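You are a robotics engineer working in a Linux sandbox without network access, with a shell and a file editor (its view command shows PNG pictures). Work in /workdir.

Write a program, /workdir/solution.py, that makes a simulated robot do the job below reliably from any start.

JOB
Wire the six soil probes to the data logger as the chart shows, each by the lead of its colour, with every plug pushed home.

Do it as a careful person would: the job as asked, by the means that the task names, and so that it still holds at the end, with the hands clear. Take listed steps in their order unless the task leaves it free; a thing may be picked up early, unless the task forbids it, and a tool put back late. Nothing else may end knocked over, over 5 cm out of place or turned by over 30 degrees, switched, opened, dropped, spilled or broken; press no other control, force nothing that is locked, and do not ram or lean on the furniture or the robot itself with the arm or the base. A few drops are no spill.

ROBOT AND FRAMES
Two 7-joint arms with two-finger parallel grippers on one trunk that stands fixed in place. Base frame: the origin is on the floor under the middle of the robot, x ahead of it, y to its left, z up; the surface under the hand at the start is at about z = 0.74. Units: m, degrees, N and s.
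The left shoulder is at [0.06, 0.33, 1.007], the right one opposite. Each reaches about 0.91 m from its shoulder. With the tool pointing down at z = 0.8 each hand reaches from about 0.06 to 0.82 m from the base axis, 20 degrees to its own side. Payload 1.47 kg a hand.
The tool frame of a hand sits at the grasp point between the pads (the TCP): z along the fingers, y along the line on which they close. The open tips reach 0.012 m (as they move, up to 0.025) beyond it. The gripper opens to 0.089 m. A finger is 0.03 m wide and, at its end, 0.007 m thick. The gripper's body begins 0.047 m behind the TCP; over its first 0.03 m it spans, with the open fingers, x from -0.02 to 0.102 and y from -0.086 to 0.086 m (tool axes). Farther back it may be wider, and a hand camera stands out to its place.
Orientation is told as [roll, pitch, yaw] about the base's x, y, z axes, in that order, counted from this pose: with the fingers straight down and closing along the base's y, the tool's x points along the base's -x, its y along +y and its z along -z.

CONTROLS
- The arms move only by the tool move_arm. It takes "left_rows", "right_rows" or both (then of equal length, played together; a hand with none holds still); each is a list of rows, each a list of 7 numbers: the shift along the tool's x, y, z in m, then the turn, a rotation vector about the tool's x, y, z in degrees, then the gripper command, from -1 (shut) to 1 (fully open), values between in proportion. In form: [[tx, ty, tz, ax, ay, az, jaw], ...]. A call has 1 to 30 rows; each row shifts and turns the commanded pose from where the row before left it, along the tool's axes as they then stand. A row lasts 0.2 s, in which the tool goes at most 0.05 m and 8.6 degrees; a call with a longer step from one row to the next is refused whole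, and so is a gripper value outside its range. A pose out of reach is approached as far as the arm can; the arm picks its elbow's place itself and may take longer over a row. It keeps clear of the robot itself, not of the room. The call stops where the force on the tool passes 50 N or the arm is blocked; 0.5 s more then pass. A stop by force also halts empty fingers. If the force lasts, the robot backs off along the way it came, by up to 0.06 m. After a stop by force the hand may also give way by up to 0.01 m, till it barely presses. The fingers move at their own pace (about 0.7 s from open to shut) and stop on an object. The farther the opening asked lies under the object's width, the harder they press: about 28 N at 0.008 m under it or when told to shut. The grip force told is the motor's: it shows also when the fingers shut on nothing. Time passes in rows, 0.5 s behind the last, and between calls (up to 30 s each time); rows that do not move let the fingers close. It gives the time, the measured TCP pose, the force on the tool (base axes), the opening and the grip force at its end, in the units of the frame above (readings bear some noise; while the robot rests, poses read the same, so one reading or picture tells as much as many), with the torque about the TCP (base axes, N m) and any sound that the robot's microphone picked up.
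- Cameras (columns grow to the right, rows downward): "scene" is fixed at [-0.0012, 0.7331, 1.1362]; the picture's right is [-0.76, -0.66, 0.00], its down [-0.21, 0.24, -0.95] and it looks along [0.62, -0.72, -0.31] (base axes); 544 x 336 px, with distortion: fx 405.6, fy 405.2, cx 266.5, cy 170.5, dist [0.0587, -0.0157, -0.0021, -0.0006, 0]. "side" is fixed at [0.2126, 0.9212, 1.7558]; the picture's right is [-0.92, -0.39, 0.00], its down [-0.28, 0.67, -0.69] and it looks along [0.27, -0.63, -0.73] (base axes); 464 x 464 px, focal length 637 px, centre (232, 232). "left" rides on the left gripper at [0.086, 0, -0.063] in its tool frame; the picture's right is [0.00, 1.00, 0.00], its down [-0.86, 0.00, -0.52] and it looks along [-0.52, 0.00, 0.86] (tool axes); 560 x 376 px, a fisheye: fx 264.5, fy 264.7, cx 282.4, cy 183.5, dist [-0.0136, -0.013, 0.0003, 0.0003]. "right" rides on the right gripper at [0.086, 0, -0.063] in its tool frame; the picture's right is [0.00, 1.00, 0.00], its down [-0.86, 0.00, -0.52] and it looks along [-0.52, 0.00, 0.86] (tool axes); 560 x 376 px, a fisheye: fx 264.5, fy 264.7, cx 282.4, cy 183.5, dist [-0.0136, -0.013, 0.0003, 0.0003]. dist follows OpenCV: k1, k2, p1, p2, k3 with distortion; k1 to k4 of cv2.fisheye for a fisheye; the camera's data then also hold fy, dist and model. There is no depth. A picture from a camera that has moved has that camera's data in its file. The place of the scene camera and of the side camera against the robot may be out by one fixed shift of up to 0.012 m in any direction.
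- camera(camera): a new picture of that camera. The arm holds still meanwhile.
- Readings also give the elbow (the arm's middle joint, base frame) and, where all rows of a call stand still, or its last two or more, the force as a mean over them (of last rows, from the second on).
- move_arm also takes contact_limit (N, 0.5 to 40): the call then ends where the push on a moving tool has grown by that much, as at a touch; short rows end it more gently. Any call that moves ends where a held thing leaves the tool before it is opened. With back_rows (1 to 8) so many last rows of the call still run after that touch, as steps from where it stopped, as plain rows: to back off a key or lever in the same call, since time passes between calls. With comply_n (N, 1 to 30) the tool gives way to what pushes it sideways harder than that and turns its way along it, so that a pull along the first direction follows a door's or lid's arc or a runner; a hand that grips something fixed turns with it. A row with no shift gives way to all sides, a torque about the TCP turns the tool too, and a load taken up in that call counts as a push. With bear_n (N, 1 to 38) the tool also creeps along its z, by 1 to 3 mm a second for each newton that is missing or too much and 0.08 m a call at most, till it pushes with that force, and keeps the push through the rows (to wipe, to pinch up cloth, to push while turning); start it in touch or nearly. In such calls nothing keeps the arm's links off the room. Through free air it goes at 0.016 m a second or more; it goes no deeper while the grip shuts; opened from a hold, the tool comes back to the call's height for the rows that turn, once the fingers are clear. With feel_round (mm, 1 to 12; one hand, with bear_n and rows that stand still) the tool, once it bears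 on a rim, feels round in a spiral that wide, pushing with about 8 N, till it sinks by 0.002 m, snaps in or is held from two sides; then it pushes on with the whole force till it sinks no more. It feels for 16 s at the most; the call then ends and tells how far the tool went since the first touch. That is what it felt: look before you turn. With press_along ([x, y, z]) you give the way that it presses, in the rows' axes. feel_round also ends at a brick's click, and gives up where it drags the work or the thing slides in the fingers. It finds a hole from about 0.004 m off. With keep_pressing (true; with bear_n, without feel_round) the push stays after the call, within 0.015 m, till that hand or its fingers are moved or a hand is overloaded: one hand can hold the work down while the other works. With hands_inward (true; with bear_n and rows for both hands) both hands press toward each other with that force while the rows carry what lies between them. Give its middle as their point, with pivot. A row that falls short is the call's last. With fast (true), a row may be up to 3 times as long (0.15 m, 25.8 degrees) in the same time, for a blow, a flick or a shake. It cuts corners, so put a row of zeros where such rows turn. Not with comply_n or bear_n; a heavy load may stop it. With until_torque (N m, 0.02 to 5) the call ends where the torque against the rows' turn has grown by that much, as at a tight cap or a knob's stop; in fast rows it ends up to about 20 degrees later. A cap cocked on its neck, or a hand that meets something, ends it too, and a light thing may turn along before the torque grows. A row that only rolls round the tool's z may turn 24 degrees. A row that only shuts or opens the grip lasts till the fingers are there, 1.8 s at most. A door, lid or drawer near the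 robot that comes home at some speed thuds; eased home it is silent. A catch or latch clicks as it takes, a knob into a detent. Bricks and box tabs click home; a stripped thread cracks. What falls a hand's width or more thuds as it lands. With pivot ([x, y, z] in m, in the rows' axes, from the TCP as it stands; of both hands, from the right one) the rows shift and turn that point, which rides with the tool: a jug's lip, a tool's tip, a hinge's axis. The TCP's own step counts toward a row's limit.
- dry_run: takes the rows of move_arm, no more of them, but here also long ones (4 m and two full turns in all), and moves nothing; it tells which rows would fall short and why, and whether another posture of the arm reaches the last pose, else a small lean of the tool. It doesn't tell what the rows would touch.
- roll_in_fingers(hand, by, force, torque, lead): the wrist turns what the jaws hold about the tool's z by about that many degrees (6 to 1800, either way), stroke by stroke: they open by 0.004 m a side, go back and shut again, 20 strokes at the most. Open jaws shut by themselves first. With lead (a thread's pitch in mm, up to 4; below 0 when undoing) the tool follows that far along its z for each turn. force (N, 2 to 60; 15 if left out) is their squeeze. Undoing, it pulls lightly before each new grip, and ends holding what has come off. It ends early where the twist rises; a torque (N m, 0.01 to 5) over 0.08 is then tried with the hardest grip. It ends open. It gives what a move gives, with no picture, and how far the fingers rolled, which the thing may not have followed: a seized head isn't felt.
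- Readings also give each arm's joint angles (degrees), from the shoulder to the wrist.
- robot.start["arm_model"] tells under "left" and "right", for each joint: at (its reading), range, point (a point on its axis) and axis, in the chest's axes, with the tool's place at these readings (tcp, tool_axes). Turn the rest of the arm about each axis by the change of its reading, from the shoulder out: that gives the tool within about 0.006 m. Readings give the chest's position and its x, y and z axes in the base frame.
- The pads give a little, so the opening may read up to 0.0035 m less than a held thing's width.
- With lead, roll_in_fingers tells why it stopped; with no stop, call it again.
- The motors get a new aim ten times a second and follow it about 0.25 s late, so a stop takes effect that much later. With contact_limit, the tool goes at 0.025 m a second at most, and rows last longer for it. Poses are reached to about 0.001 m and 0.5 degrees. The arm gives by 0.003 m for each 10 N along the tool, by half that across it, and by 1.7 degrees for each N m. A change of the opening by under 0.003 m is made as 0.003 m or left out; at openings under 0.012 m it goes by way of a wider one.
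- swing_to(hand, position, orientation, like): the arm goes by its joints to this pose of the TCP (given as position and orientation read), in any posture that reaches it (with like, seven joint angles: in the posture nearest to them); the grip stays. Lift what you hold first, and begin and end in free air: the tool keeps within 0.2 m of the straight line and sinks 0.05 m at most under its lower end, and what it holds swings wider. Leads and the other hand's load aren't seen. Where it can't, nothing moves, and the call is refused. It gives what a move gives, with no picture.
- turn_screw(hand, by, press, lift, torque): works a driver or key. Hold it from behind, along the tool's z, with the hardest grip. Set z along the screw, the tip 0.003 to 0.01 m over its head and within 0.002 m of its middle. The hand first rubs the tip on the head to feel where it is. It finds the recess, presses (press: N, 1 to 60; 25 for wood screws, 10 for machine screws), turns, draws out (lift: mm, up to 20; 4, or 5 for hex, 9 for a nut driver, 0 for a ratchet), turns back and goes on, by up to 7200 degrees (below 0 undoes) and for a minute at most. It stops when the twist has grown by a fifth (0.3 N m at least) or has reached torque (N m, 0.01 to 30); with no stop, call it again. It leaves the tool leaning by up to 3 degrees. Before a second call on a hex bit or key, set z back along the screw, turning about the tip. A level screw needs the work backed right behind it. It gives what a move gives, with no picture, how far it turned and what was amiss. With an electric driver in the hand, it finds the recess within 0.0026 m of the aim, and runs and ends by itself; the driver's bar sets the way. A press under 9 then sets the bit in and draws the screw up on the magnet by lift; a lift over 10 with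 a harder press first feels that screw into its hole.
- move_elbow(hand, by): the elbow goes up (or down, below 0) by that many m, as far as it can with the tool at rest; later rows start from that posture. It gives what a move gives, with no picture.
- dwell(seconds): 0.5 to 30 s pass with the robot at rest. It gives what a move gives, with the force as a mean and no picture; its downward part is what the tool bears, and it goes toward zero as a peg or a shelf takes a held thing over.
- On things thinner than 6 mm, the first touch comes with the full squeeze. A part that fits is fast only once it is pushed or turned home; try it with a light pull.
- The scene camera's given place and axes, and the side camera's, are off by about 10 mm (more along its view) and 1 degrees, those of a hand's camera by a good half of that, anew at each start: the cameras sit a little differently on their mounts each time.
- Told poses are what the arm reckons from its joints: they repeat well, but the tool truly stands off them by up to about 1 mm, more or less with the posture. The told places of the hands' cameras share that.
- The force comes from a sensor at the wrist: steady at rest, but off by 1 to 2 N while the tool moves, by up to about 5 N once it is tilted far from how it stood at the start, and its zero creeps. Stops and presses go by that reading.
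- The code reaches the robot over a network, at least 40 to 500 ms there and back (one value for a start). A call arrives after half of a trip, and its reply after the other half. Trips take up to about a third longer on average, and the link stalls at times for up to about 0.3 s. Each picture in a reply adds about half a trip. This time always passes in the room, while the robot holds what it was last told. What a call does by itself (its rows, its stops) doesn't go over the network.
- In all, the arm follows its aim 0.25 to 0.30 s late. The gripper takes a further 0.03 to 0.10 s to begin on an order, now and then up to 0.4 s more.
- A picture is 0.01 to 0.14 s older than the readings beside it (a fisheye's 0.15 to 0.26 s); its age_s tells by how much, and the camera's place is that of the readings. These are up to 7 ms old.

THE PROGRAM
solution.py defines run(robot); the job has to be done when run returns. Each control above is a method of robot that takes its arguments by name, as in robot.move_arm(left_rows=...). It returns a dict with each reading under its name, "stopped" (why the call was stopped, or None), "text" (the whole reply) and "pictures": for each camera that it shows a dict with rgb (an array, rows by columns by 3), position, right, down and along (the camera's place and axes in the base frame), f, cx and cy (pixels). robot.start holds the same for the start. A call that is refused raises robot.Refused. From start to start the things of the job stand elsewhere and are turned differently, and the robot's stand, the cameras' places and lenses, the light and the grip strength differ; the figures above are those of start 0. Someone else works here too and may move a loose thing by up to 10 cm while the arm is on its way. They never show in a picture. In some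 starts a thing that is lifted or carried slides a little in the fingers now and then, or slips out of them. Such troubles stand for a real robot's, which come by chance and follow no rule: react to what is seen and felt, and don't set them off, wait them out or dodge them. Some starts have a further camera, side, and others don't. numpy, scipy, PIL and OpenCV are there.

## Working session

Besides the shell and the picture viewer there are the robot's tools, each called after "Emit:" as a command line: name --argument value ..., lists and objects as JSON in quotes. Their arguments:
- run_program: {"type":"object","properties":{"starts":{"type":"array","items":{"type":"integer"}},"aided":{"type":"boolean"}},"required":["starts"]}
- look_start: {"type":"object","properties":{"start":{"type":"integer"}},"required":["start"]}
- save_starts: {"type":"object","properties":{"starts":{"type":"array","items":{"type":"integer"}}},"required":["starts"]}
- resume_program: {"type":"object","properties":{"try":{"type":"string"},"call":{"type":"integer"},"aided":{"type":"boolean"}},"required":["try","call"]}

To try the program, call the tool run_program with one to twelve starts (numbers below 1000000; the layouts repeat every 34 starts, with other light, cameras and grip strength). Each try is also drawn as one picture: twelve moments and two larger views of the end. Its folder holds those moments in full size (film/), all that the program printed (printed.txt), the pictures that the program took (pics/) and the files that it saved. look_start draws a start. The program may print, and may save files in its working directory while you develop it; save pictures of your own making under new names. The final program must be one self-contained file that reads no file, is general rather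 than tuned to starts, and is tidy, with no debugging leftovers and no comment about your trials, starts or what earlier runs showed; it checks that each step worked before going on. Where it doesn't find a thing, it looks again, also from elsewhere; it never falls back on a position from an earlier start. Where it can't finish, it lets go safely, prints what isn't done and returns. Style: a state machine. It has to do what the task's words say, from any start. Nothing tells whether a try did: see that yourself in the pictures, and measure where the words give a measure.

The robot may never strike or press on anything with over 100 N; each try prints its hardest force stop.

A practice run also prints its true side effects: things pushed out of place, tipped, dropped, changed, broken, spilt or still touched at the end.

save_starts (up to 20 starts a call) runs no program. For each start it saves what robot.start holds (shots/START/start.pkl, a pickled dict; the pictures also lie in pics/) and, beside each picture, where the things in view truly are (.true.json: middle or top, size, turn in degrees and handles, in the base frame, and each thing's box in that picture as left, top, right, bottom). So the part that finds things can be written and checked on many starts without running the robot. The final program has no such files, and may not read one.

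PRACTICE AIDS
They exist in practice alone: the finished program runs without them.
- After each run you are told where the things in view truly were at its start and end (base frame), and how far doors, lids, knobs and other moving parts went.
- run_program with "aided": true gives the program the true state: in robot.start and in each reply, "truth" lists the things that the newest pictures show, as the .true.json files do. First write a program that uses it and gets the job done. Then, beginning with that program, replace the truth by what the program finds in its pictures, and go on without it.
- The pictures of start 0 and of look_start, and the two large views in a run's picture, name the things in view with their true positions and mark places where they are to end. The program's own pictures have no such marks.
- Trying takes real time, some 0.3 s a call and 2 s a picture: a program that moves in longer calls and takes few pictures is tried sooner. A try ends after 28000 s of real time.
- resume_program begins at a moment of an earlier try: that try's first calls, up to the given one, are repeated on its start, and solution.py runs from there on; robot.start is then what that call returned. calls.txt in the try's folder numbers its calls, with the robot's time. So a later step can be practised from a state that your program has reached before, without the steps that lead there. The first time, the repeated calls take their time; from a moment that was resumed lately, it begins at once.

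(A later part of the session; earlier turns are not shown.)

View /workdir/v/a.png

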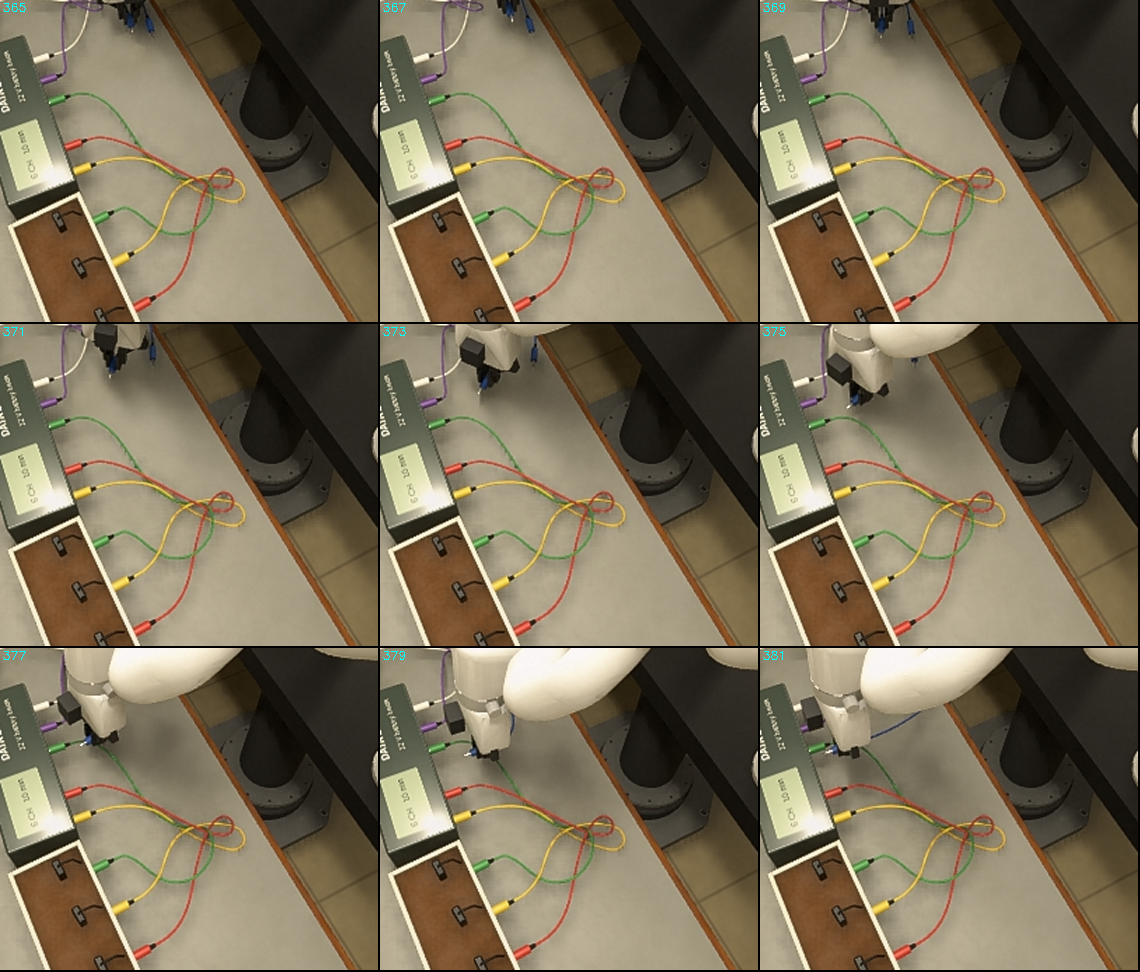

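```bash
cd /workdir && cat build.sh && wc -l src/*.py && cat src/p7_job.py
```

```text
#!/bin/bash
cd /workdir
cat src/p[1-9]*.py > sol.py
if [ "$1" = final ]; then cp sol.py solution.py
elif [ "$1" = resume ]; then (cat sol.py; echo "RESUME = ('$2', $3, ${4:-9999})"; cat src/dev_wrap.py) > solution.py
elif [ -n "$1" ]; then cat sol.py $1 src/dev_wrap.py > solution.py
else cat sol.py src/dev_wrap.py > solution.py; fi
python -m py_compile solution.py
   70 src/dev_wrap.py
  109 src/p1_geometry.py
  208 src/p2_sockets.py
  179 src/p3_plugs.py
   79 src/p4_chart.py
  239 src/p5_arm.py
  356 src/p6_plan.py
  435 src/p7_job.py
 1675 total
# ---------------------------------------------------------------- the job

SURVEY_STATIONS = [  # from the logger: back and to the arm's own side; then height, lean and outward yaw
    (0.18, 0.00, 0.95, 45, 0), (0.17, 0.02, 0.92, 20, 25), (0.16, 0.17, 0.93, 35, 20), (0.14, 0.12, 0.92, 0, 10),
    (0.17, 0.13, 0.94, -20, 20), (0.17, 0.03, 0.92, 0, 50), (0.20, 0.03, 0.94, -10, 85)]
TABLE_STATIONS = SURVEY_STATIONS[3:]
STATION_SHIFTS = np.array([[0, 0, 0], [-0.03, 0.05, 0.02], [0.02, -0.04, 0.01]])
BARREL_GAPS = (0.0115, 0.0138)  # what the gripper reads with a barrel, and nothing else, between its pads
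EMPTY_GAP = 0.0015
POKES = np.array([[0, 0.5], [0, 2.7], [0, -1.7], [2.2, 0.5], [-2.2, 0.5], [0, 4.9], [0, -3.9]]) / 1000  # right, up
SECOND_HOLD = np.array([0.0105, 0, -0.018])  # the barrel's middle in the hand's frame, when it is taken in a socket
MOST_TROUBLES, MOST_STEPS = 30, 400


class State(Enum):
    SURVEY = auto()    # find the boxes, read the chart, find the plugs
    PLAN = auto()      # choose the next plug, its socket and the arm
    SEARCH = auto()    # look for plugs that are missing
    LOOK = auto()      # see the plug afresh from above
    RAKE = auto()      # draw it away from a box
    GRIP = auto()
    PUT_DOWN = auto()  # lay it where it can be gripped better
    CARRY = auto()
    AIM = auto()       # measure the socket's place
    FEEL = auto()      # find the hole with the pin
    PUSH = auto()
    REGRIP = auto()    # take the plug anew where it sticks in its socket
    RELEASE = auto()
    RECOVER = auto()
    INSPECT = auto()
    FINISH = auto()
    END = auto()


class Job:
    """The state machine. The method of a state's name does its step and returns the next state."""

    def __init__(self, robot):
        readings = dict(robot.start)
        self.arms = {hand: Arm(robot, hand, readings) for hand in HANDS}
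        self.arm = self.arms["left"]  # the arm at work; the other one is parked
        self.middle = np.array([0.62, 0.05, TABLE_Z])  # where the work centres, until the logger is found
        self.bench = self.route = None
        self.held = None  # the plug in the hand's frame
        self.overhead = None  # the last view of the plug from above
        self.unloaded = None  # the force and the torque that the sensor reads just before the pin touches
        self.failed = None  # the state that ran into the last trouble
        self.steps = self.troubles = self.searches = self.regrips = 0

    def step(self, state):
        self.steps += 1
        left = min(MOST_STEPS - self.steps, MOST_TROUBLES - self.troubles)
        if left < (0 if self.held is None else -10):
            state = State.FINISH
        try:
            return getattr(self, state.name.lower())()
        except Trouble as trouble:
            print(f"{state.name}: {trouble}")
            self.troubles, self.failed = self.troubles + 1, state
            return State.END if state is State.FINISH else State.RECOVER

    # ------------------------------------------------------------ looking about

    def engage(self, arm, posture, place, axes, rest=0):
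        """Brings an empty hand to a pose in free air, with the other hand out of its way."""
        if arm is not self.arm:
            self.arm.park(parking(self.arm.side, self.middle))
            self.arm = arm
        arm.adopt(posture, place, axes)
        arm.travel(place, axes, rest)

    def tour(self, arm, stations, shift):
        """The views from these stations."""
        for number, (back, aside, z, lean, yaw) in enumerate(stations):
            place = at_height(self.middle + [-back, arm.side * aside, 0], z) + shift
            least = arm.side * arm.model.azimuth(place) + (45 if arm.hand == "right" else 30) * DEG
            axes = attitude(arm.side * max(yaw * DEG, least), lean * DEG)
            place = arm.model.within_reach(place, axes)
            if number == 0:
                self.engage(arm, ELBOW_UP[arm.hand], place, axes, rest=3)
            else:
                arm.travel(place, axes, rest=3)
            yield arm.look()

    def find_the_boxes(self):
        arm, boxes, views = self.arms["right"], {}, []
        for x, y in ((0.45, 0.04), (0.43, 0.14), (0.45, -0.06), (0.39, 0.08), (0.50, 0.0)):
            self.engage(arm, ELBOW_UP["right"], np.array([x, y, 1.0]), attitude(0, 45 * DEG), rest=3)
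            views.append(arm.look())
            loggers = find_boxes(views[-1], "logger")
            if loggers:
                self.middle = boxes.setdefault(LOGGER, loggers[0]).middle
                for planter in find_boxes(views[-1], "planter"):
                    boxes.setdefault(LOGGER + (1 if planter.middle[1] < self.middle[1] else -1), planter)
            if len(boxes) == 3:
                return [boxes[i] for i in range(3)], views
        raise Trouble("the logger and the planters are not all in sight")

    def survey(self):
        boxes, chart_views = self.find_the_boxes()
        shift = STATION_SHIFTS[self.troubles % len(STATION_SHIFTS)]
        tours = {hand: list(self.tour(arm, SURVEY_STATIONS, shift)) for hand, arm in self.arms.items()}
        views = chart_views + tours["right"] + tours["left"]
        boxes, mounts, misses = calibrate(views, boxes)
        if np.median(np.concatenate(misses)) > 0.6:
            raise Trouble("the views of the sockets don't agree")
        points = table_grid(boxes)[::4, ::4]
        for hand, arm in self.arms.items():
            table = np.vstack([view.sample(points)[open_table(view, points, boxes)] for view in tours[hand]])
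            arm.mount, arm.grey = mounts[hand], np.median(np.log(table + 6), 0)
        for view in views:
            view.grey = self.arms[view.hand].grey
        for box in boxes:
            box.labels = learn_labels(views, box)
        sockets = read_chart(chart_views + [tour[0] for tour in tours.values()], boxes)
        if sockets is None:
            raise Trouble("the chart can't be read")
        self.bench, self.first_boxes = Bench(self.arms, boxes, sockets), list(boxes)
        plugs = [plug for tour in tours.values() for view in tour[-len(TABLE_STATIONS):]
                 for plug in self.bench.update(view)]
        self.bench.front = min([plug.middle[0] for plug in plugs if plug.score > 0.85], default=self.bench.front)
        return State.PLAN

    def search(self):
        if self.searches >= 2 * len(STATION_SHIFTS):
            return State.FINISH
        arm = self.arm if self.searches % 2 == 0 else self.arms[HANDS[self.arm.hand == HANDS[0]]]
        shift = STATION_SHIFTS[self.searches // 2]
        self.searches += 1
        for view in self.tour(arm, TABLE_STATIONS, shift):
            if self.bench.update(view):
                break
        return State.PLAN

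    def track(self, number):
        """Measures a box's place anew. Returns how far it has moved, and the view."""
        arm, box, filled = self.arm, self.bench.boxes[number], self.bench.filled(number)
        for step in (np.zeros(3), 0.025 * (UP - box.inward + box.across), 0.025 * (UP - box.inward - 2 * box.across)):
            if step.any():
                arm.shift(step, rest=3, contact_limit=6)
            view = arm.look()
            found = track_box(view, box, filled) or track_box(view, search_box(view, box), filled)
            if found:
                self.bench.place_box(number, found)
                return norm(found.sockets - box.sockets).max(), view
        raise Trouble(f"the sockets of a {box.kind} are not in sight")

    # ------------------------------------------------------------ on the table

    def plan(self):
        if all(socket.done for socket in self.bench.sockets):
            return State.INSPECT
        self.route = self.bench.next_route()
        if self.route is None:
            return State.SEARCH
        self.bench.attempts[self.route.plug.colour] += 1
        return State.LOOK

    def look(self):
        bench, route = self.bench, self.route
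        place, axes = route.pose
        place = route.arm.model.within_reach(at_height(place, TRAVEL_Z), axes)
        self.engage(route.arm, route.posture, place, axes, rest=3)
        bench.stance = route.arm, route.posture
        if abs(self.arm.gap - GRIP_GAP) > 0.002:
            self.arm.set_gap(GRIP_GAP)
        self.overhead = self.arm.look()
        bench.forget(route.plug)
        plug = min((plug for plug in bench.update(self.overhead) if plug.colour == route.plug.colour),
                   key=lambda plug: norm(plug.middle - route.plug.middle) - 0.02 * plug.score, default=None)
        if plug is None or norm(plug.middle - route.plug.middle) > 0.025:
            return State.PLAN
        plug, *_ = plugs = [fit_plug([self.overhead], seen, np.array([0.01, 0.01, 0.0005, 0.3, 0.02]))
                            for seen in [plug, *bench.neighbours(plug)]]
        for fitted in plugs:
            if fitted.score > 0.5:
                bench.note(bench.resting(fitted))
        self.route = bench.route(bench.resting(plug), route.socket)
        if self.route is None:
            return State.PLAN
        if bench.stance != (self.route.arm, self.route.posture) or self.arm.angle_to(self.route.pose[1]) > 35 * DEG:
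            return State.LOOK
        return State.GRIP if self.route.grip else State.RAKE

    def rake(self):
        arm, (place, axes) = self.arm, self.route.pose
        arm.move((place + 0.1 * UP, axes))
        arm.set_gap(0)
        arm.move((place + 0.018 * UP, axes), contact_limit=4)
        arm.feel_toward(place + 0.0015 * UP, 3, 0.0015)
        arm.feel_toward(arm.aim[0] + self.route.stroke, 8, 0.004)
        arm.rise()
        arm.set_gap(GRIP_GAP)
        self.bench.missed_places.append(place + FINGER_DEPTH * axes[:, 2])
        self.bench.forget(self.route.plug)
        self.bench.note(replace(self.route.plug, middle=self.route.plug.middle + 0.8 * self.route.stroke))
        return State.PLAN

    def grip(self):
        bench, route, arm = self.bench, self.route, self.arm
        place, axes = route.pose
        arm.move((place - 0.1 * axes[:, 2], axes))
        arm.move((place - 0.04 * axes[:, 2], axes), rest=2, contact_limit=6)
        plug = fit_plug([self.overhead, arm.look()], route.plug, np.array([0.005, 0.005, 0.001, 0.2, 0.05]))
        if plug.score < 0.4 or norm(plug.middle - route.plug.middle) > 0.006:
            raise Trouble(f"the {plug.colour} plug is not where it was")
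        plug = bench.resting(plug)
        place, axes = bench.grip_pose(plug, route.grip)
        if not self.close_on(place, axes):
            bench.missed_places.append(place + FINGER_DEPTH * axes[:, 2])
            raise Trouble(f"the fingers don't get the {plug.colour} plug alone")
        bench.forget(plug)
        held = plug.seen_from(arm.place, hand_frame(arm.axes))
        self.held = replace(held, middle=held.middle * [1, 0, 1], yaw=0.0)
        if plug.clutter[(PLUG_SPAN > -route.grip.ahead) & (PLUG_SPAN < 28)].max(initial=0) > 0.5:
            arm.shift(0.002 * UP - 0.035 * heading(plug.yaw), contact_limit=6)
        if route.spot is not None:
            return State.PUT_DOWN
        if arm.gap < BARREL_GAPS[0] or (held.middle - 0.009 * held.axis)[2] < -FINGER_DEPTH:
            bench.missed_places.append(place + FINGER_DEPTH * axes[:, 2])
            raise Trouble(f"the {plug.colour} plug is not held well enough to be pushed")
        return State.CARRY

    def close_on(self, place, axes):
        """Feels down to the table round a plug and shuts the fingers. Returns whether they hold one thing."""
        arm, back = self.arm, -axes[:, 2]
        arm.move((place + 0.018 * back, axes), contact_limit=6)
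        if not arm.feel_toward(place + 0.006 * back, 4, 0.002):
            arm.feel_toward(place - 0.003 * back, 4, 0.0008)
        arm.shift(0.0007 * UP)
        if arm.place[2] - place[2] > 0.006:
            return False
        arm.set_gap(0)
        if arm.gap > BARREL_GAPS[1]:  # a lead that lies beside the plug may be caught too
            arm.set_gap(GRIP_GAP)
            arm.move((place + 0.0045 * UP, axes))
            arm.set_gap(0)
        return EMPTY_GAP < arm.gap < BARREL_GAPS[1]

    def check_hold(self):
        if self.arm.gap < EMPTY_GAP:
            raise Trouble(f"the {self.held.colour} plug has slipped out of the fingers")

    def put_down(self):
        bench, arm, spot = self.bench, self.arm, self.route.spot
        place, axes = bench.grip_pose(spot, replace(self.route.grip, aside=0))
        arm.move(*bench.carry_path(arm.pose, (place + 0.015 * UP, axes)), contact_limit=6)
        self.check_hold()
        arm.feel_toward(place + 0.001 * UP, 3, 0.001)
        arm.set_gap(GRIP_GAP)
        self.held = None
        bench.note(spot)
        bench.used_spots.append(spot)
        self.route = bench.route(spot, self.route.socket)
        return State.LOOK if self.route else State.PLAN

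    # ------------------------------------------------------------ into the socket

    def socket_pose(self, depth):
        return self.bench.socket_pose(self.route.socket, self.held, self.route.twist.roll, depth)

    @property
    def box(self):
        return self.bench.boxes[self.route.socket.box]

    @property
    def offset(self):
        """How far the socket lies to the right of its box's middle."""
        return (self.bench.place_of(self.route.socket) - self.box.middle) @ self.box.across

    def pin(self):
        """The tip of the held plug."""
        return self.arm.place + hand_frame(self.arm.axes) @ self.held.tip

    def depth(self):
        """How deep the pin is in its socket, if the plug still sits in the fingers as it was gripped."""
        return (self.pin() - self.bench.place_of(self.route.socket)) @ self.box.inward

    def carry(self):
        place, axes = self.socket_pose(-STANDOFF)
        self.arm.move(*self.bench.carry_path(self.arm.pose, (place + 0.055 * UP, axes)), rest=3, contact_limit=6)
        self.check_hold()
        return State.AIM

    def aim(self):
        return State.CARRY if self.track(self.route.socket.box)[0] > 0.012 else State.FEEL

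    def feel(self):
        """Pokes for the hole, gently, and never so far that the fingers could reach the box."""
        arm, box = self.arm, self.box
        place, axes = self.socket_pose(-0.004)
        arm.move(self.socket_pose(-STANDOFF), (place, axes), rest=2, contact_limit=6)
        self.unloaded, self.regrips = (arm.force, arm.torque), 0
        for right, up in POKES:
            self.check_hold()
            start, arm.aim = place + right * box.across + up * UP, arm.pose
            arm.play(arm.steps((start, axes), (start + 0.012 * box.inward, axes), stride=0.001), contact_limit=6)
            if self.pin_is_caught():
                return State.PUSH
            arm.shift(-(self.depth() + 0.005) * box.inward)
        self.bench.missed_sockets.append((self.route.socket, *self.bench.stance))
        raise Trouble(f"the {self.held.colour} plug doesn't find its socket")

    def pin_is_caught(self):
        """A pin that is in the hole doesn't follow the hand sideways."""
        arm, box = self.arm, self.box
        outward, before = np.copysign(1, self.offset) * box.across, arm.force
        d = self.depth()
        arm.play(arm.steps((arm.aim[0] - 0.0025 * outward - 0.0007 * box.inward, arm.aim[1]), stride=0.002), rest=2)
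        print("  depth", d, (arm.force - before) @ outward, (arm.force - self.unloaded[0]) @ outward, (self.unloaded[0] - arm.force) @ box.inward)
        load = arm.force - self.unloaded[0]
        return max(load @ outward, (arm.force - before) @ outward) > 1.8 + 0.4 * max(0, -load @ box.inward)

    def push(self):
        """Pushes till the plug snaps home. Twisted to and fro, it goes in with less force than would shift the box.

        The farther a socket lies from its box's middle, the less force it takes to turn the box away.
        So the pin also bears down, and toward the middle.
        """
        arm, box = self.arm, self.box
        most, wanted = 16.5 - 45 * abs(self.offset), 40 * self.offset * box.across + 3 * UP
        arm.heard = ""
        for force in np.minimum(most - 2.5 + 0.75 * np.arange(8), most):
            self.check_hold()
            mouth = self.pin() - self.depth() * box.inward
            load = arm.force - self.unloaded[0]
            moment = arm.torque - self.unloaded[1] - np.cross(mouth - arm.place, load)
            shift, turn = (part - (part @ box.inward) * box.inward for part in ((load - wanted) / 3000, 8 * moment))
            arm.twist(mouth, box.inward, force - self.unloaded[0] @ box.inward, self.route.twist.swing,
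                      np.clip(shift, -0.0015, 0.0015), np.clip(turn, -0.6, 0.6))
            print("  push", force, self.depth() * 1000, (arm.force - self.unloaded[0]) @ np.column_stack([box.inward, box.across, UP]), moment)
            if "snap" in arm.heard:
                return State.RELEASE
            if self.depth() > PIN_LENGTH + 0.001:
                break
        return State.REGRIP

    def regrip(self):
        """A plug that is slow to go in creeps back in the fingers, till they would touch the box."""
        bench, arm, socket = self.bench, self.arm, self.route.socket
        self.regrips += 1
        arm.set_gap(GRIP_GAP)
        self.draw_back()
        moved, view = self.track(socket.box)
        plug = bench.stuck(view, socket)
        print("  moved", moved, plug and (plug.middle - bench.seated(socket).middle) @ self.box.inward)
        if plug is None:
            raise Trouble(f"the {socket.colour} plug has fallen off its socket")
        if self.regrips > 3 or norm(self.box.sockets - self.first_boxes[socket.box].sockets).max() > 0.02:
            self.held, socket.done = None, True
            return State.PLAN
        self.held = replace(self.held, middle=SECOND_HOLD, rise=-self.route.grip.lean * DEG)
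        place, axes = self.socket_pose((plug.tip - bench.place_of(socket)) @ self.box.inward)
        arm.move((place + 0.03 * UP, axes), (place, axes), rest=2, contact_limit=4)
        self.unloaded = arm.force, arm.torque
        arm.set_gap(0)
        return State.PUSH

    def draw_back(self):
        """Takes the open fingers off a plug in a socket, to where the camera sees the box."""
        arm, inward = self.arm, self.box.inward
        arm.aim = arm.pose
        arm.move((arm.place - 0.003 * inward, arm.axes), (arm.place + 0.045 * UP - 0.025 * inward, arm.axes), rest=2)

    def release(self):
        socket = self.route.socket
        self.held, socket.done, socket.home, self.searches = None, True, True, 0
        self.bench.attempts[socket.colour] = 0
        self.arm.set_gap(GRIP_GAP)
        self.draw_back()
        self.track(socket.box)
        return State.PLAN

    # ------------------------------------------------------------ setbacks and the end

    def recover(self):
        """Lays down what the hand still holds, and looks at the table again."""
        bench, arm, route = self.bench, self.arm, self.route
        arm.aim = arm.pose
        at_socket = self.failed in (State.FEEL, State.PUSH)
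        if self.held and at_socket and arm.gap < EMPTY_GAP:
            return State.REGRIP
        if self.held and arm.jaw == -1 and arm.gap > EMPTY_GAP:
            if at_socket:
                arm.move(self.socket_pose(-2 * STANDOFF), contact_limit=8)
            if self.failed not in (State.PUT_DOWN, State.RECOVER):
                plug = Plug(route.plug.colour, at_height(arm.place, route.plug.middle[2]), attitude_angles(arm.axes)[0])
                relay = bench.relay_route([replace(route, plug=plug, pose=arm.pose)], route.socket)
                self.route = replace(route, spot=relay.spot if relay else route.plug)
                return State.PUT_DOWN
            arm.feel_toward(at_height(arm.place, bench.table_z + FINGER_DEPTH), 4, 0.003)
        if abs(arm.gap - GRIP_GAP) > 0.002:
            arm.set_gap(GRIP_GAP)
        if self.held:
            self.held, self.searches = None, 0
        arm.rise()
        if bench is None:
            return State.SURVEY
        bench.update(arm.look())
        return State.PLAN

    def inspect(self):
        """Looks whether every plug is still in its socket."""
        bench = self.bench
        for number in (0, 1, 2) if self.arm.hand == "left" else (2, 1, 0):
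            box = bench.boxes[number]
            arm = self.arm if number == LOGGER else self.arms["left" if number < LOGGER else "right"]
            place = at_height(box.middle - 0.11 * box.inward, TRAVEL_Z)
            axes = attitude(arm.model.azimuth(place) + arm.side * 45 * DEG, 20 * DEG)
            self.engage(arm, ELBOW_UP[arm.hand], arm.model.within_reach(place, axes), axes, rest=3)
            view = self.track(number)[1]
            for socket in bench.sockets:
                if socket.box == number:
                    plug = bench.stuck(view, socket)
                    print("  seen", socket.box, socket.number, plug and (round(1000 * (plug.middle - bench.seated(socket).middle) @ box.inward, 1), round(plug.score, 2)),
                          find_mark(view, bench.boxes[number], bench.place_of(socket), 0.002) is not None)
        return State.FINISH

    def finish(self):
        arm = self.arm
        arm.set_gap(GRIP_GAP)
        arm.park(parking(arm.side, self.middle))
        if self.bench is None:
            print("Not done: no probe is wired.")
        else:
            for socket in self.bench.sockets:
                if not socket.home:
                    print(f"Not done: the {socket.colour} plug is not home in its {self.bench.boxes[socket.box].kind}.")
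        return State.END


def run(robot):
    job, state = Job(robot), State.SURVEY
    while state is not State.END:
        state = job.step(state)
```

```bash
cd /workdir && cat src/p6_plan.py
```

```text
# ---------------------------------------------------------------- what is where, and what to do next

GRIP_GAP = 0.022
CARRY_HEIGHT = 0.09
FINGER_DEPTH = 0.0245
FINGER_TIPS = np.array([[x, y * side, FINGER_DEPTH] for x in np.linspace(-0.016, 0.016, 9)
                        for y in (0.011, 0.0145, 0.018) for side in (1, -1)])
GRIPPER_SECTIONS = np.array([  # tool z, least and greatest x, half width
    [0.0245, -0.016, 0.016, 0.018], [0.011, -0.016, 0.016, 0.025], [-0.018, -0.016, 0.016, 0.027],
    [-0.032, -0.014, 0.014, 0.044], [-0.043, -0.007, 0.007, 0.062], [-0.05, -0.007, 0.007, 0.062],
    [-0.045, -0.024, 0.024, 0.048], [-0.065, -0.026, 0.026, 0.053], [-0.085, -0.028, 0.028, 0.05],
    [-0.105, -0.03, 0.03, 0.049], [-0.085, -0.055, -0.03, 0.018], [-0.05, 0.075, 0.108, 0.016]])
OPEN_HULL, HOLDING_HULL, SHUT_HULL = (
    np.array([[x, y * (half - closing * (high < 0.02 and z > -0.06)), z] for z, low, high, half in GRIPPER_SECTIONS
              for x in np.linspace(low, high, 3) for y in np.linspace(-1, 1, 5)])
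    for closing in (0, GRIP_GAP / 2 - BARREL_RADIUS, GRIP_GAP / 2))
STANDOFF = 0.02
LEAST_CLEARANCE = 0.005
RAKE_ROLL, RAKE_STROKE = 38 * DEG, 0.045
RELAY_COST, RAKE_COST = 0.15, 0.25  # over that of the easiest way straight into a socket


@dataclass(frozen=True)
class Grip:
    """The fingers' lean and roll in degrees, and the barrel's place from the pads' middle in millimetres."""
    lean: int
    roll: int
    ahead: int
    aside: int = 0


# A firm grip lets the barrel's front stand out, so that it can be pushed home.
# A slight one, also on the boot or the pin, serves to lay the plug elsewhere.
FIRM_GRIPS = [Grip(lean, roll, 9) for lean, roll in ((3, 0), (7, 0), (3, 7), (3, -7), (7, 7), (7, -7), (12, 0))]
SLIGHT_GRIPS = [Grip(0, roll, ahead) for roll in (0, 7, -7, 12, -12, 16, -16, 20, -20)
                for ahead in (9, -5, 18, -16, 32, -32) if abs(roll) <= 12 or abs(ahead) < 20]


@dataclass(frozen=True)
class Twist:
    """The hand's roll at a socket, and how far it swings to either side while it pushes, in degrees."""
    roll: int
    swing: int


TWISTS = [Twist(roll, swing) for roll in (0, 7, -7, 14, -14, 20, -20, 26, -26) for swing in (12, 9)]


def hand_frame(axes):
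    """The tool's axes named like the base's: x toward the held plug's pin, z up."""
    return axes @ FINGERS_DOWN


def hull_at(place, axes, hull=OPEN_HULL):
    return place + hull @ axes.T


def parking(side, middle):
    """Where the hand of this side waits while the other one works round the middle."""
    return np.array([0.33, np.clip(middle[1] + 0.4 * side, -0.38, 0.56), 0.97])


@dataclass
class Route:
    """A way to take a plug into a socket. With a spot, or with a stroke of the shut fingers that rakes it
    away from a box, it only gets the plug to a better place on the table."""
    arm: Arm
    posture: Posture
    plug: Plug
    pose: tuple  # of the hand, down at the plug
    cost: float
    grip: Grip = None
    socket: Socket = None
    twist: Twist = None
    spot: Plug = None
    stroke: np.ndarray = None


def cheapest(routes):
    return min((route for route in routes if route is not None), key=lambda route: route.cost, default=None)


class Bench:
    """The boxes, the sockets and the loose plugs as last seen, and the routes that they allow."""

    def __init__(self, arms, boxes, sockets):
        self.arms, self.boxes, self.sockets = arms, boxes, sockets
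        self.table_z = np.mean([box.middle[2] for box in boxes]) - SOCKET_HEIGHT
        self.loose = {colour: [] for colour in HUES}
        self.points = table_grid(boxes)
        self.room = np.zeros(self.points.shape[:2])
        self.front = boxes[LOGGER].middle[0]  # the table reaches at least this far toward the robot
        self.stance = None  # the arm at work and its posture
        self.attempts = Counter()  # by colour, since its last plug went home
        self.missed_places = []  # where the fingers failed to get a plug
        self.used_spots = []
        self.known_twists = {}
        self.missed_sockets = []  # where a plug failed to go in, and with which stance

    def place_box(self, number, box):
        self.boxes[number], self.known_twists = box, {}

    def place_of(self, socket):
        return self.boxes[socket.box].sockets[socket.number]

    def seated(self, socket):
        """The plug as it stands when it is home in the socket."""
        box = self.boxes[socket.box]
        return Plug(socket.colour, self.place_of(socket) - BARREL_HALF * box.inward, box.yaw)

    def stuck(self, view, socket):
        """The plug that the view shows in the socket, home or not. None if there is none."""
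        guess = self.seated(socket).moved(np.array([-0.004, 0, 0, 0, 0]))
        plug = fit_plug([view], guess, np.array([0.01, 0.0003, 0.00005, 0.03, 0.02]))
        return plug if plug.score > 0.65 else None

    def resting(self, plug):
        """A loose plug as it can lie: flat on the table, unless it was clearly seen to lie on something."""
        rise = plug.rise if abs(plug.rise) > 4 * DEG else 0.0
        lowest = self.table_z + BARREL_RADIUS + BARREL_HALF * abs(np.sin(rise))
        return replace(plug, middle=at_height(plug.middle, max(plug.middle[2], lowest)), rise=rise)

    def empty(self, colour):
        return [socket for socket in self.sockets if socket.colour == colour and not socket.done]

    def wanted(self, colour):
        """The best seen loose plugs of a colour, as many as it has empty sockets."""
        return self.loose[colour][:len(self.empty(colour))]

    def filled(self, box):
        return [socket.number for socket in self.sockets if socket.box == box and socket.done]

    def box_distance(self, points):
        return np.min([box.distance(points) for box in self.boxes], 0)

    def update(self, view):
        """Notes the plugs and the free room that the view shows. Returns the plugs."""
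        points, visible = self.points, open_table(view, self.points, self.boxes)
        rays = unit(points - view.place)
        for socket in self.sockets:
            if socket.done:
                visible &= sum(self.seated(socket).outline(view.place, rays, 0.001)) < 0.1
        maps = {name: image * visible for name, image in colour_maps(view, points, MAP_STEP).items()}
        found = [plug for colour in HUES if self.empty(colour) for plug in find_plugs(maps, points, MAP_STEP, colour)]
        bare = visible & (sum(maps.values()) < 0.6) & (np.log(view.sample(points).max(2) + 6) > view.grey.max() - 1)
        for plug in found:
            bare &= norm(points - plug.tip) > 0.003
        bare = cv2.morphologyEx(bare.astype(np.uint8), cv2.MORPH_CLOSE, np.ones((2, 2), np.uint8))
        self.room = cv2.distanceTransform(bare, cv2.DIST_L2, 3) * MAP_STEP
        for colour, plugs in self.loose.items():
            plugs = [replace(plug, score=0.98 * plug.score) for plug in plugs
                     if self.room.flat[norm(points - plug.middle).argmin()] < 0.003]
            self.loose[colour] = distinct(plugs + [plug for plug in found if plug.colour == colour])[:2]
        return found

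    def forget(self, plug):
        self.loose[plug.colour] = [other for other in self.loose[plug.colour]
                                   if norm(other.middle - plug.middle) > PLUG_SPACING]

    def note(self, plug):
        self.forget(plug)
        self.loose[plug.colour].insert(0, plug)

    def neighbours(self, plug):
        return [other for colour in HUES for other in self.wanted(colour)
                if PLUG_SPACING < norm(other.middle - plug.middle) < 0.06]

    # ------------------------------------------------------------ poses of the hand

    def grip_pose(self, plug, grip):
        """The pose round a lying plug in which the fingers just touch the table."""
        axes = attitude(plug.yaw, grip.lean * DEG + plug.rise, grip.roll * DEG)
        line = plug.middle + axes[:, :2] @ [grip.ahead, grip.aside] / 1000
        return line + axes[:, 2] * (self.table_z - (FINGER_TIPS @ axes[2]).min() - line[2]) / axes[2, 2], axes

    def socket_pose(self, socket, held, roll, depth):
        """The pose that puts the tip of a held plug this deep into the socket."""
        box = self.boxes[socket.box]
        axes = attitude(box.yaw, -held.rise, roll * DEG)
        return self.place_of(socket) + depth * box.inward - hand_frame(axes) @ held.tip, axes

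    def clearance(self, place, axes, hull=OPEN_HULL):
        """How far the gripper stays from the boxes and from the plugs in them."""
        hull = hull_at(place, axes, hull)
        return min([self.box_distance(hull).min()]
                   + [self.seated(socket).distance(hull).min() - 0.001 for socket in self.sockets if socket.done])

    def finger_room(self, plug, grip):
        """How far the fingers stay from this plug and from its neighbours when they come down round it."""
        place, axes = self.grip_pose(plug, grip)
        tips = place + FINGER_TIPS @ axes.T
        tips += np.outer(plug.middle[2] - tips[:, 2], axes[:, 2] / axes[2, 2])
        return min(other.distance(tips).min() for other in [plug, *self.neighbours(plug)])

    def last_joint(self, arm, posture, place, axes):
        """The last joint's angle at a pose, or None where the arm can't well get there."""
        angle, stretch, elbow = arm.model.solve(place, axes, posture.swivel)
        middle = self.boxes[LOGGER].middle
        apart = min(norm((point - parking(-arm.side, middle))[:2]) for point in (place, place + 0.08 * axes[:, 0]))
        if 0.24 < stretch < 0.627 and -158 * DEG < angle < 165 * DEG and apart > 0.19 and elbow[1] > middle[1] - 0.42:
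            return angle
        return None

    def joins(self, route, goal):
        """Whether the arm gets from the plug to a pose, turning the hand the short way."""
        joints = [self.last_joint(route.arm, route.posture, *pose) for pose in (route.pose, goal)]
        return None not in joints and route.arm.model.whole_turns(route.pose, joints[0], goal, joints[1]) == 0

    # ------------------------------------------------------------ routes

    def stances(self, plug, pose, cost, **details):
        """A route for each arm and posture that reaches the pose."""
        tips = pose[0] + FINGER_DEPTH * pose[1][:, 2]
        cost += sum(0.2 * ramp(norm(tips - place), 0.03, 0.005) for place in self.missed_places)
        return [Route(arm, posture, plug, pose, cost + 0.008 * ((arm, posture) != self.stance), **details)
                for arm in self.arms.values() for posture in (ELBOW_UP[arm.hand], ELBOW_IN)
                if self.last_joint(arm, posture, *pose) is not None]

    def takes(self, plug, grips):
        """The ways to take hold of a plug, the cheapest first."""
        takes = []
        for grip in grips:
            tightness = {aside: 40 * max(0, 0.002 - self.finger_room(plug, replace(grip, aside=aside))) + 0.002 * abs(aside)
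                         for aside in ((0, 2, -2, 4, -4, 6, -6) if self.neighbours(plug) else (0,))}
            grip = replace(grip, aside=min(tightness, key=tightness.get))
            pose = self.grip_pose(plug, grip)
            if self.clearance(*pose) > LEAST_CLEARANCE:
                cost = (0.002 * (grip.lean + abs(grip.roll) + abs(grip.ahead - 9)) + tightness[grip.aside]
                        + 0.4 * plug.clutter[np.abs(PLUG_SPAN + grip.ahead) < 20].max())
                takes += self.stances(plug, pose, cost, grip=grip)
        return sorted(takes, key=lambda take: take.cost)

    def twists(self, socket, lean):
        """The twists for which the boxes and their plugs leave room at a socket, with their costs, the cheapest first."""
        key = socket.box, socket.number, lean
        if key not in self.known_twists:
            held, options = Plug(socket.colour, np.array([0.009, 0, -0.0225]), 0, -lean * DEG), []
            around = [thing for thing in self.boxes + [self.seated(other) for other in self.sockets if other.done]
                      if thing is not self.boxes[socket.box] and thing.distance(self.place_of(socket)) < 0.12]
            for twist in TWISTS:
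                rolls = twist.roll - twist.swing, twist.roll + twist.swing
                before, home, beyond = (np.vstack([hull_at(*self.socket_pose(socket, held, roll, depth), HOLDING_HULL)
                                                   for roll in rolls]) for depth in (-STANDOFF, PIN_LENGTH, PIN_LENGTH + 0.004))
                room = min((thing.distance(np.vstack([before, beyond])).min() for thing in around), default=1)
                if room > 0.002 and self.boxes[socket.box].distance(home).min() > LEAST_CLEARANCE:
                    options.append((0.002 * abs(twist.roll) + 0.01 * (12 - twist.swing) + 8 * max(0, 0.012 - room), twist))
            options.sort(key=lambda option: option[0])
            self.known_twists[key] = options
        return self.known_twists[key]

    def into_socket(self, take, socket):
        """The take as a route to the socket, if the arm gets there with room to twist the plug. Else None."""
        held = take.plug.seen_from(take.pose[0], hand_frame(take.pose[1]))
        least = min((cost for grip in FIRM_GRIPS for cost, _ in self.twists(socket, grip.lean)), default=0)
        for cost, twist in self.twists(socket, take.grip.lean)[:7]:
            home, *swung = (self.socket_pose(socket, held, twist.roll + side * twist.swing, PIN_LENGTH + 0.006)
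                            for side in (0, 1, -1))
            if self.joins(take, home):
                angle, stretch = np.abs([take.arm.model.solve(*pose, take.posture.swivel)[:2] for pose in swung]).max(0)
                if stretch < 0.638 and angle < 170 * DEG:
                    cost += (max(0, angle / DEG - 150) / 1000 + max(0, stretch - 0.62) - least
                             + 0.06 * self.missed_sockets.count((socket, take.arm, take.posture)))
                    return replace(take, socket=socket, twist=twist, cost=take.cost + cost)
        return None

    def direct_route(self, plug, socket):
        best = None
        for take in self.takes(plug, FIRM_GRIPS):
            if best is None or take.cost < best.cost:
                best = cheapest([best, self.into_socket(take, socket)])
        return best

    def spots(self, plug):
        """Places and headings in which the plug could be laid down, the handiest first."""
        points, room = self.points[::16, ::16].reshape(-1, 3), self.room[::16, ::16].ravel()
        usable = (self.box_distance(points) > 0.085) & (points[:, 0] > self.front) & (room > 0.006)
        for other in self.sockets:
            if other.colour == plug.colour and other.done:
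                usable &= norm(points - self.place_of(other)) < 0.42
        for other in [other for other in self.used_spots if other.colour == plug.colour][-3:]:
            usable &= norm(points - other.middle) > 0.05
        spots = [(abs(norm(point - plug.middle) - 0.04) + 0.04 * abs(turn) + 8 * max(0, 0.032 - free),
                  Plug(plug.colour, point, wrap(plug.yaw + turn), score=1.0))
                 for point, free in zip(points[usable], room[usable]) for turn in np.arange(-150, 151, 30) * DEG]
        return [spot for _, spot in sorted(spots, key=lambda entry: entry[0])[:500]]

    def relay_route(self, takes, socket):
        """A route by one of the best takes to a free spot from which the plug can go straight to the socket."""
        takes = [take for take in takes if take.cost < takes[0].cost + 0.03][:6]
        for spot in self.spots(takes[0].plug) if takes else ():
            take = next((take for take in takes if self.joins(take, self.grip_pose(spot, take.grip))), None)
            spring = np.clip(0.6 * wrap(takes[0].plug.yaw - spot.yaw), -0.5, 0.5)  # the lead turns the plug back
            onward = (self.direct_route(replace(spot, yaw=spot.yaw + turn), socket)
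                      for turn in (min(spring, -0.2), max(spring, 0.2)))
            if take and all(route and route.cost < RELAY_COST for route in onward):
                return replace(take, socket=socket, spot=spot, cost=take.cost + RELAY_COST)
        return None

    def rake_route(self, plug, socket):
        """A route that brings the shut fingers down between a box and a plug that lies close to it."""
        box, routes = min(self.boxes, key=lambda box: box.distance(plug.middle)), []
        for side in (1, -1) if box.distance(plug.middle) < 0.06 else ():
            axes = attitude(box.yaw + side * np.pi / 2, 0, -side * RAKE_ROLL)
            edge = axes @ [0, side * 0.007, FINGER_DEPTH]
            behind = [at_height(plug.middle + distance * box.inward, self.table_z) - edge
                      for distance in np.arange(0.018, 0.001, -0.002)]
            place = next((place for place in behind if self.clearance(place, axes, SHUT_HULL) > LEAST_CLEARANCE), None)
            if place is not None:
                routes += self.stances(plug, (place, axes), RAKE_COST, socket=socket, stroke=-RAKE_STROKE * box.inward)
        return cheapest(route for route in routes if self.joins(route, (route.pose[0] + route.stroke, route.pose[1])))

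    def route(self, plug, socket):
        """The cheapest route for the plug, or None."""
        direct = self.direct_route(plug, socket)
        if direct and direct.cost < RELAY_COST:
            return direct
        return cheapest([direct, self.relay_route(self.takes(plug, SLIGHT_GRIPS), socket), self.rake_route(plug, socket)])

    def carry_path(self, start, goal):
        """Poses that take a held plug from one pose to another, low over the table and round the boxes."""
        angles = attitude_angles(start[1])
        turn = wrap(attitude_angles(goal[1]) - angles)
        poses = [(at_height(start[0], max(start[0][2], self.table_z + 0.055)), start[1])]
        for share in np.linspace(0, 1, 7):
            place = at_height(start[0] + share * (goal[0] - start[0]), self.table_z + CARRY_HEIGHT)
            axes = attitude(*(angles + share * turn))
            while self.box_distance(place) < 0.085 or self.clearance(place, axes) < 0.01:
                place = place - 0.005 * self.boxes[LOGGER].inward
            poses.append((place, axes))
        return poses + [goal]

    def hindrance(self, plug, socket):
        """How much a lead in this socket would be in the way of picking up the other plugs."""
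        box = self.boxes[socket.box]
        offsets = [other.middle - self.place_of(socket) for colour in HUES
                   for other in self.wanted(colour) if other is not plug]
        return sum(ramp(abs(offset @ box.across), 0.05, 0.025) * ramp(-offset @ box.inward, 0.16, 0.06)
                   for offset in offsets)

    def next_route(self):
        """The route to take next, or None. First comes what lies near the boxes and is easy to get."""
        moves = []
        for colour in HUES:
            plugs, sockets = self.wanted(colour), self.empty(colour)
            effort = [[min(getattr(self.direct_route(plug, socket), "cost", 1), RELAY_COST) for socket in sockets]
                      for plug in plugs]
            for i, j in np.ndindex(len(plugs), len(sockets)):
                plug, socket = plugs[i], sockets[j]
                regret = effort[i][j] + effort[1 - i][1 - j] - effort[i][1 - j] - effort[1 - i][j] if len(plugs) > 1 else 0
                moves.append((np.clip(self.box_distance(plug.middle), 0.07, 0.16) + max(regret, 0) + 0.03 * len(sockets)
                              + 0.15 * self.hindrance(plug, socket) + 0.2 * effort[i][j] + 0.02 * self.attempts[colour]
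                              + 0.05 * norm(self.place_of(socket) - plug.middle), plug, socket))
        routes = (self.route(plug, socket) for _, plug, socket in sorted(moves, key=lambda move: move[0]))
        return next((route for route in routes if route), None)
```

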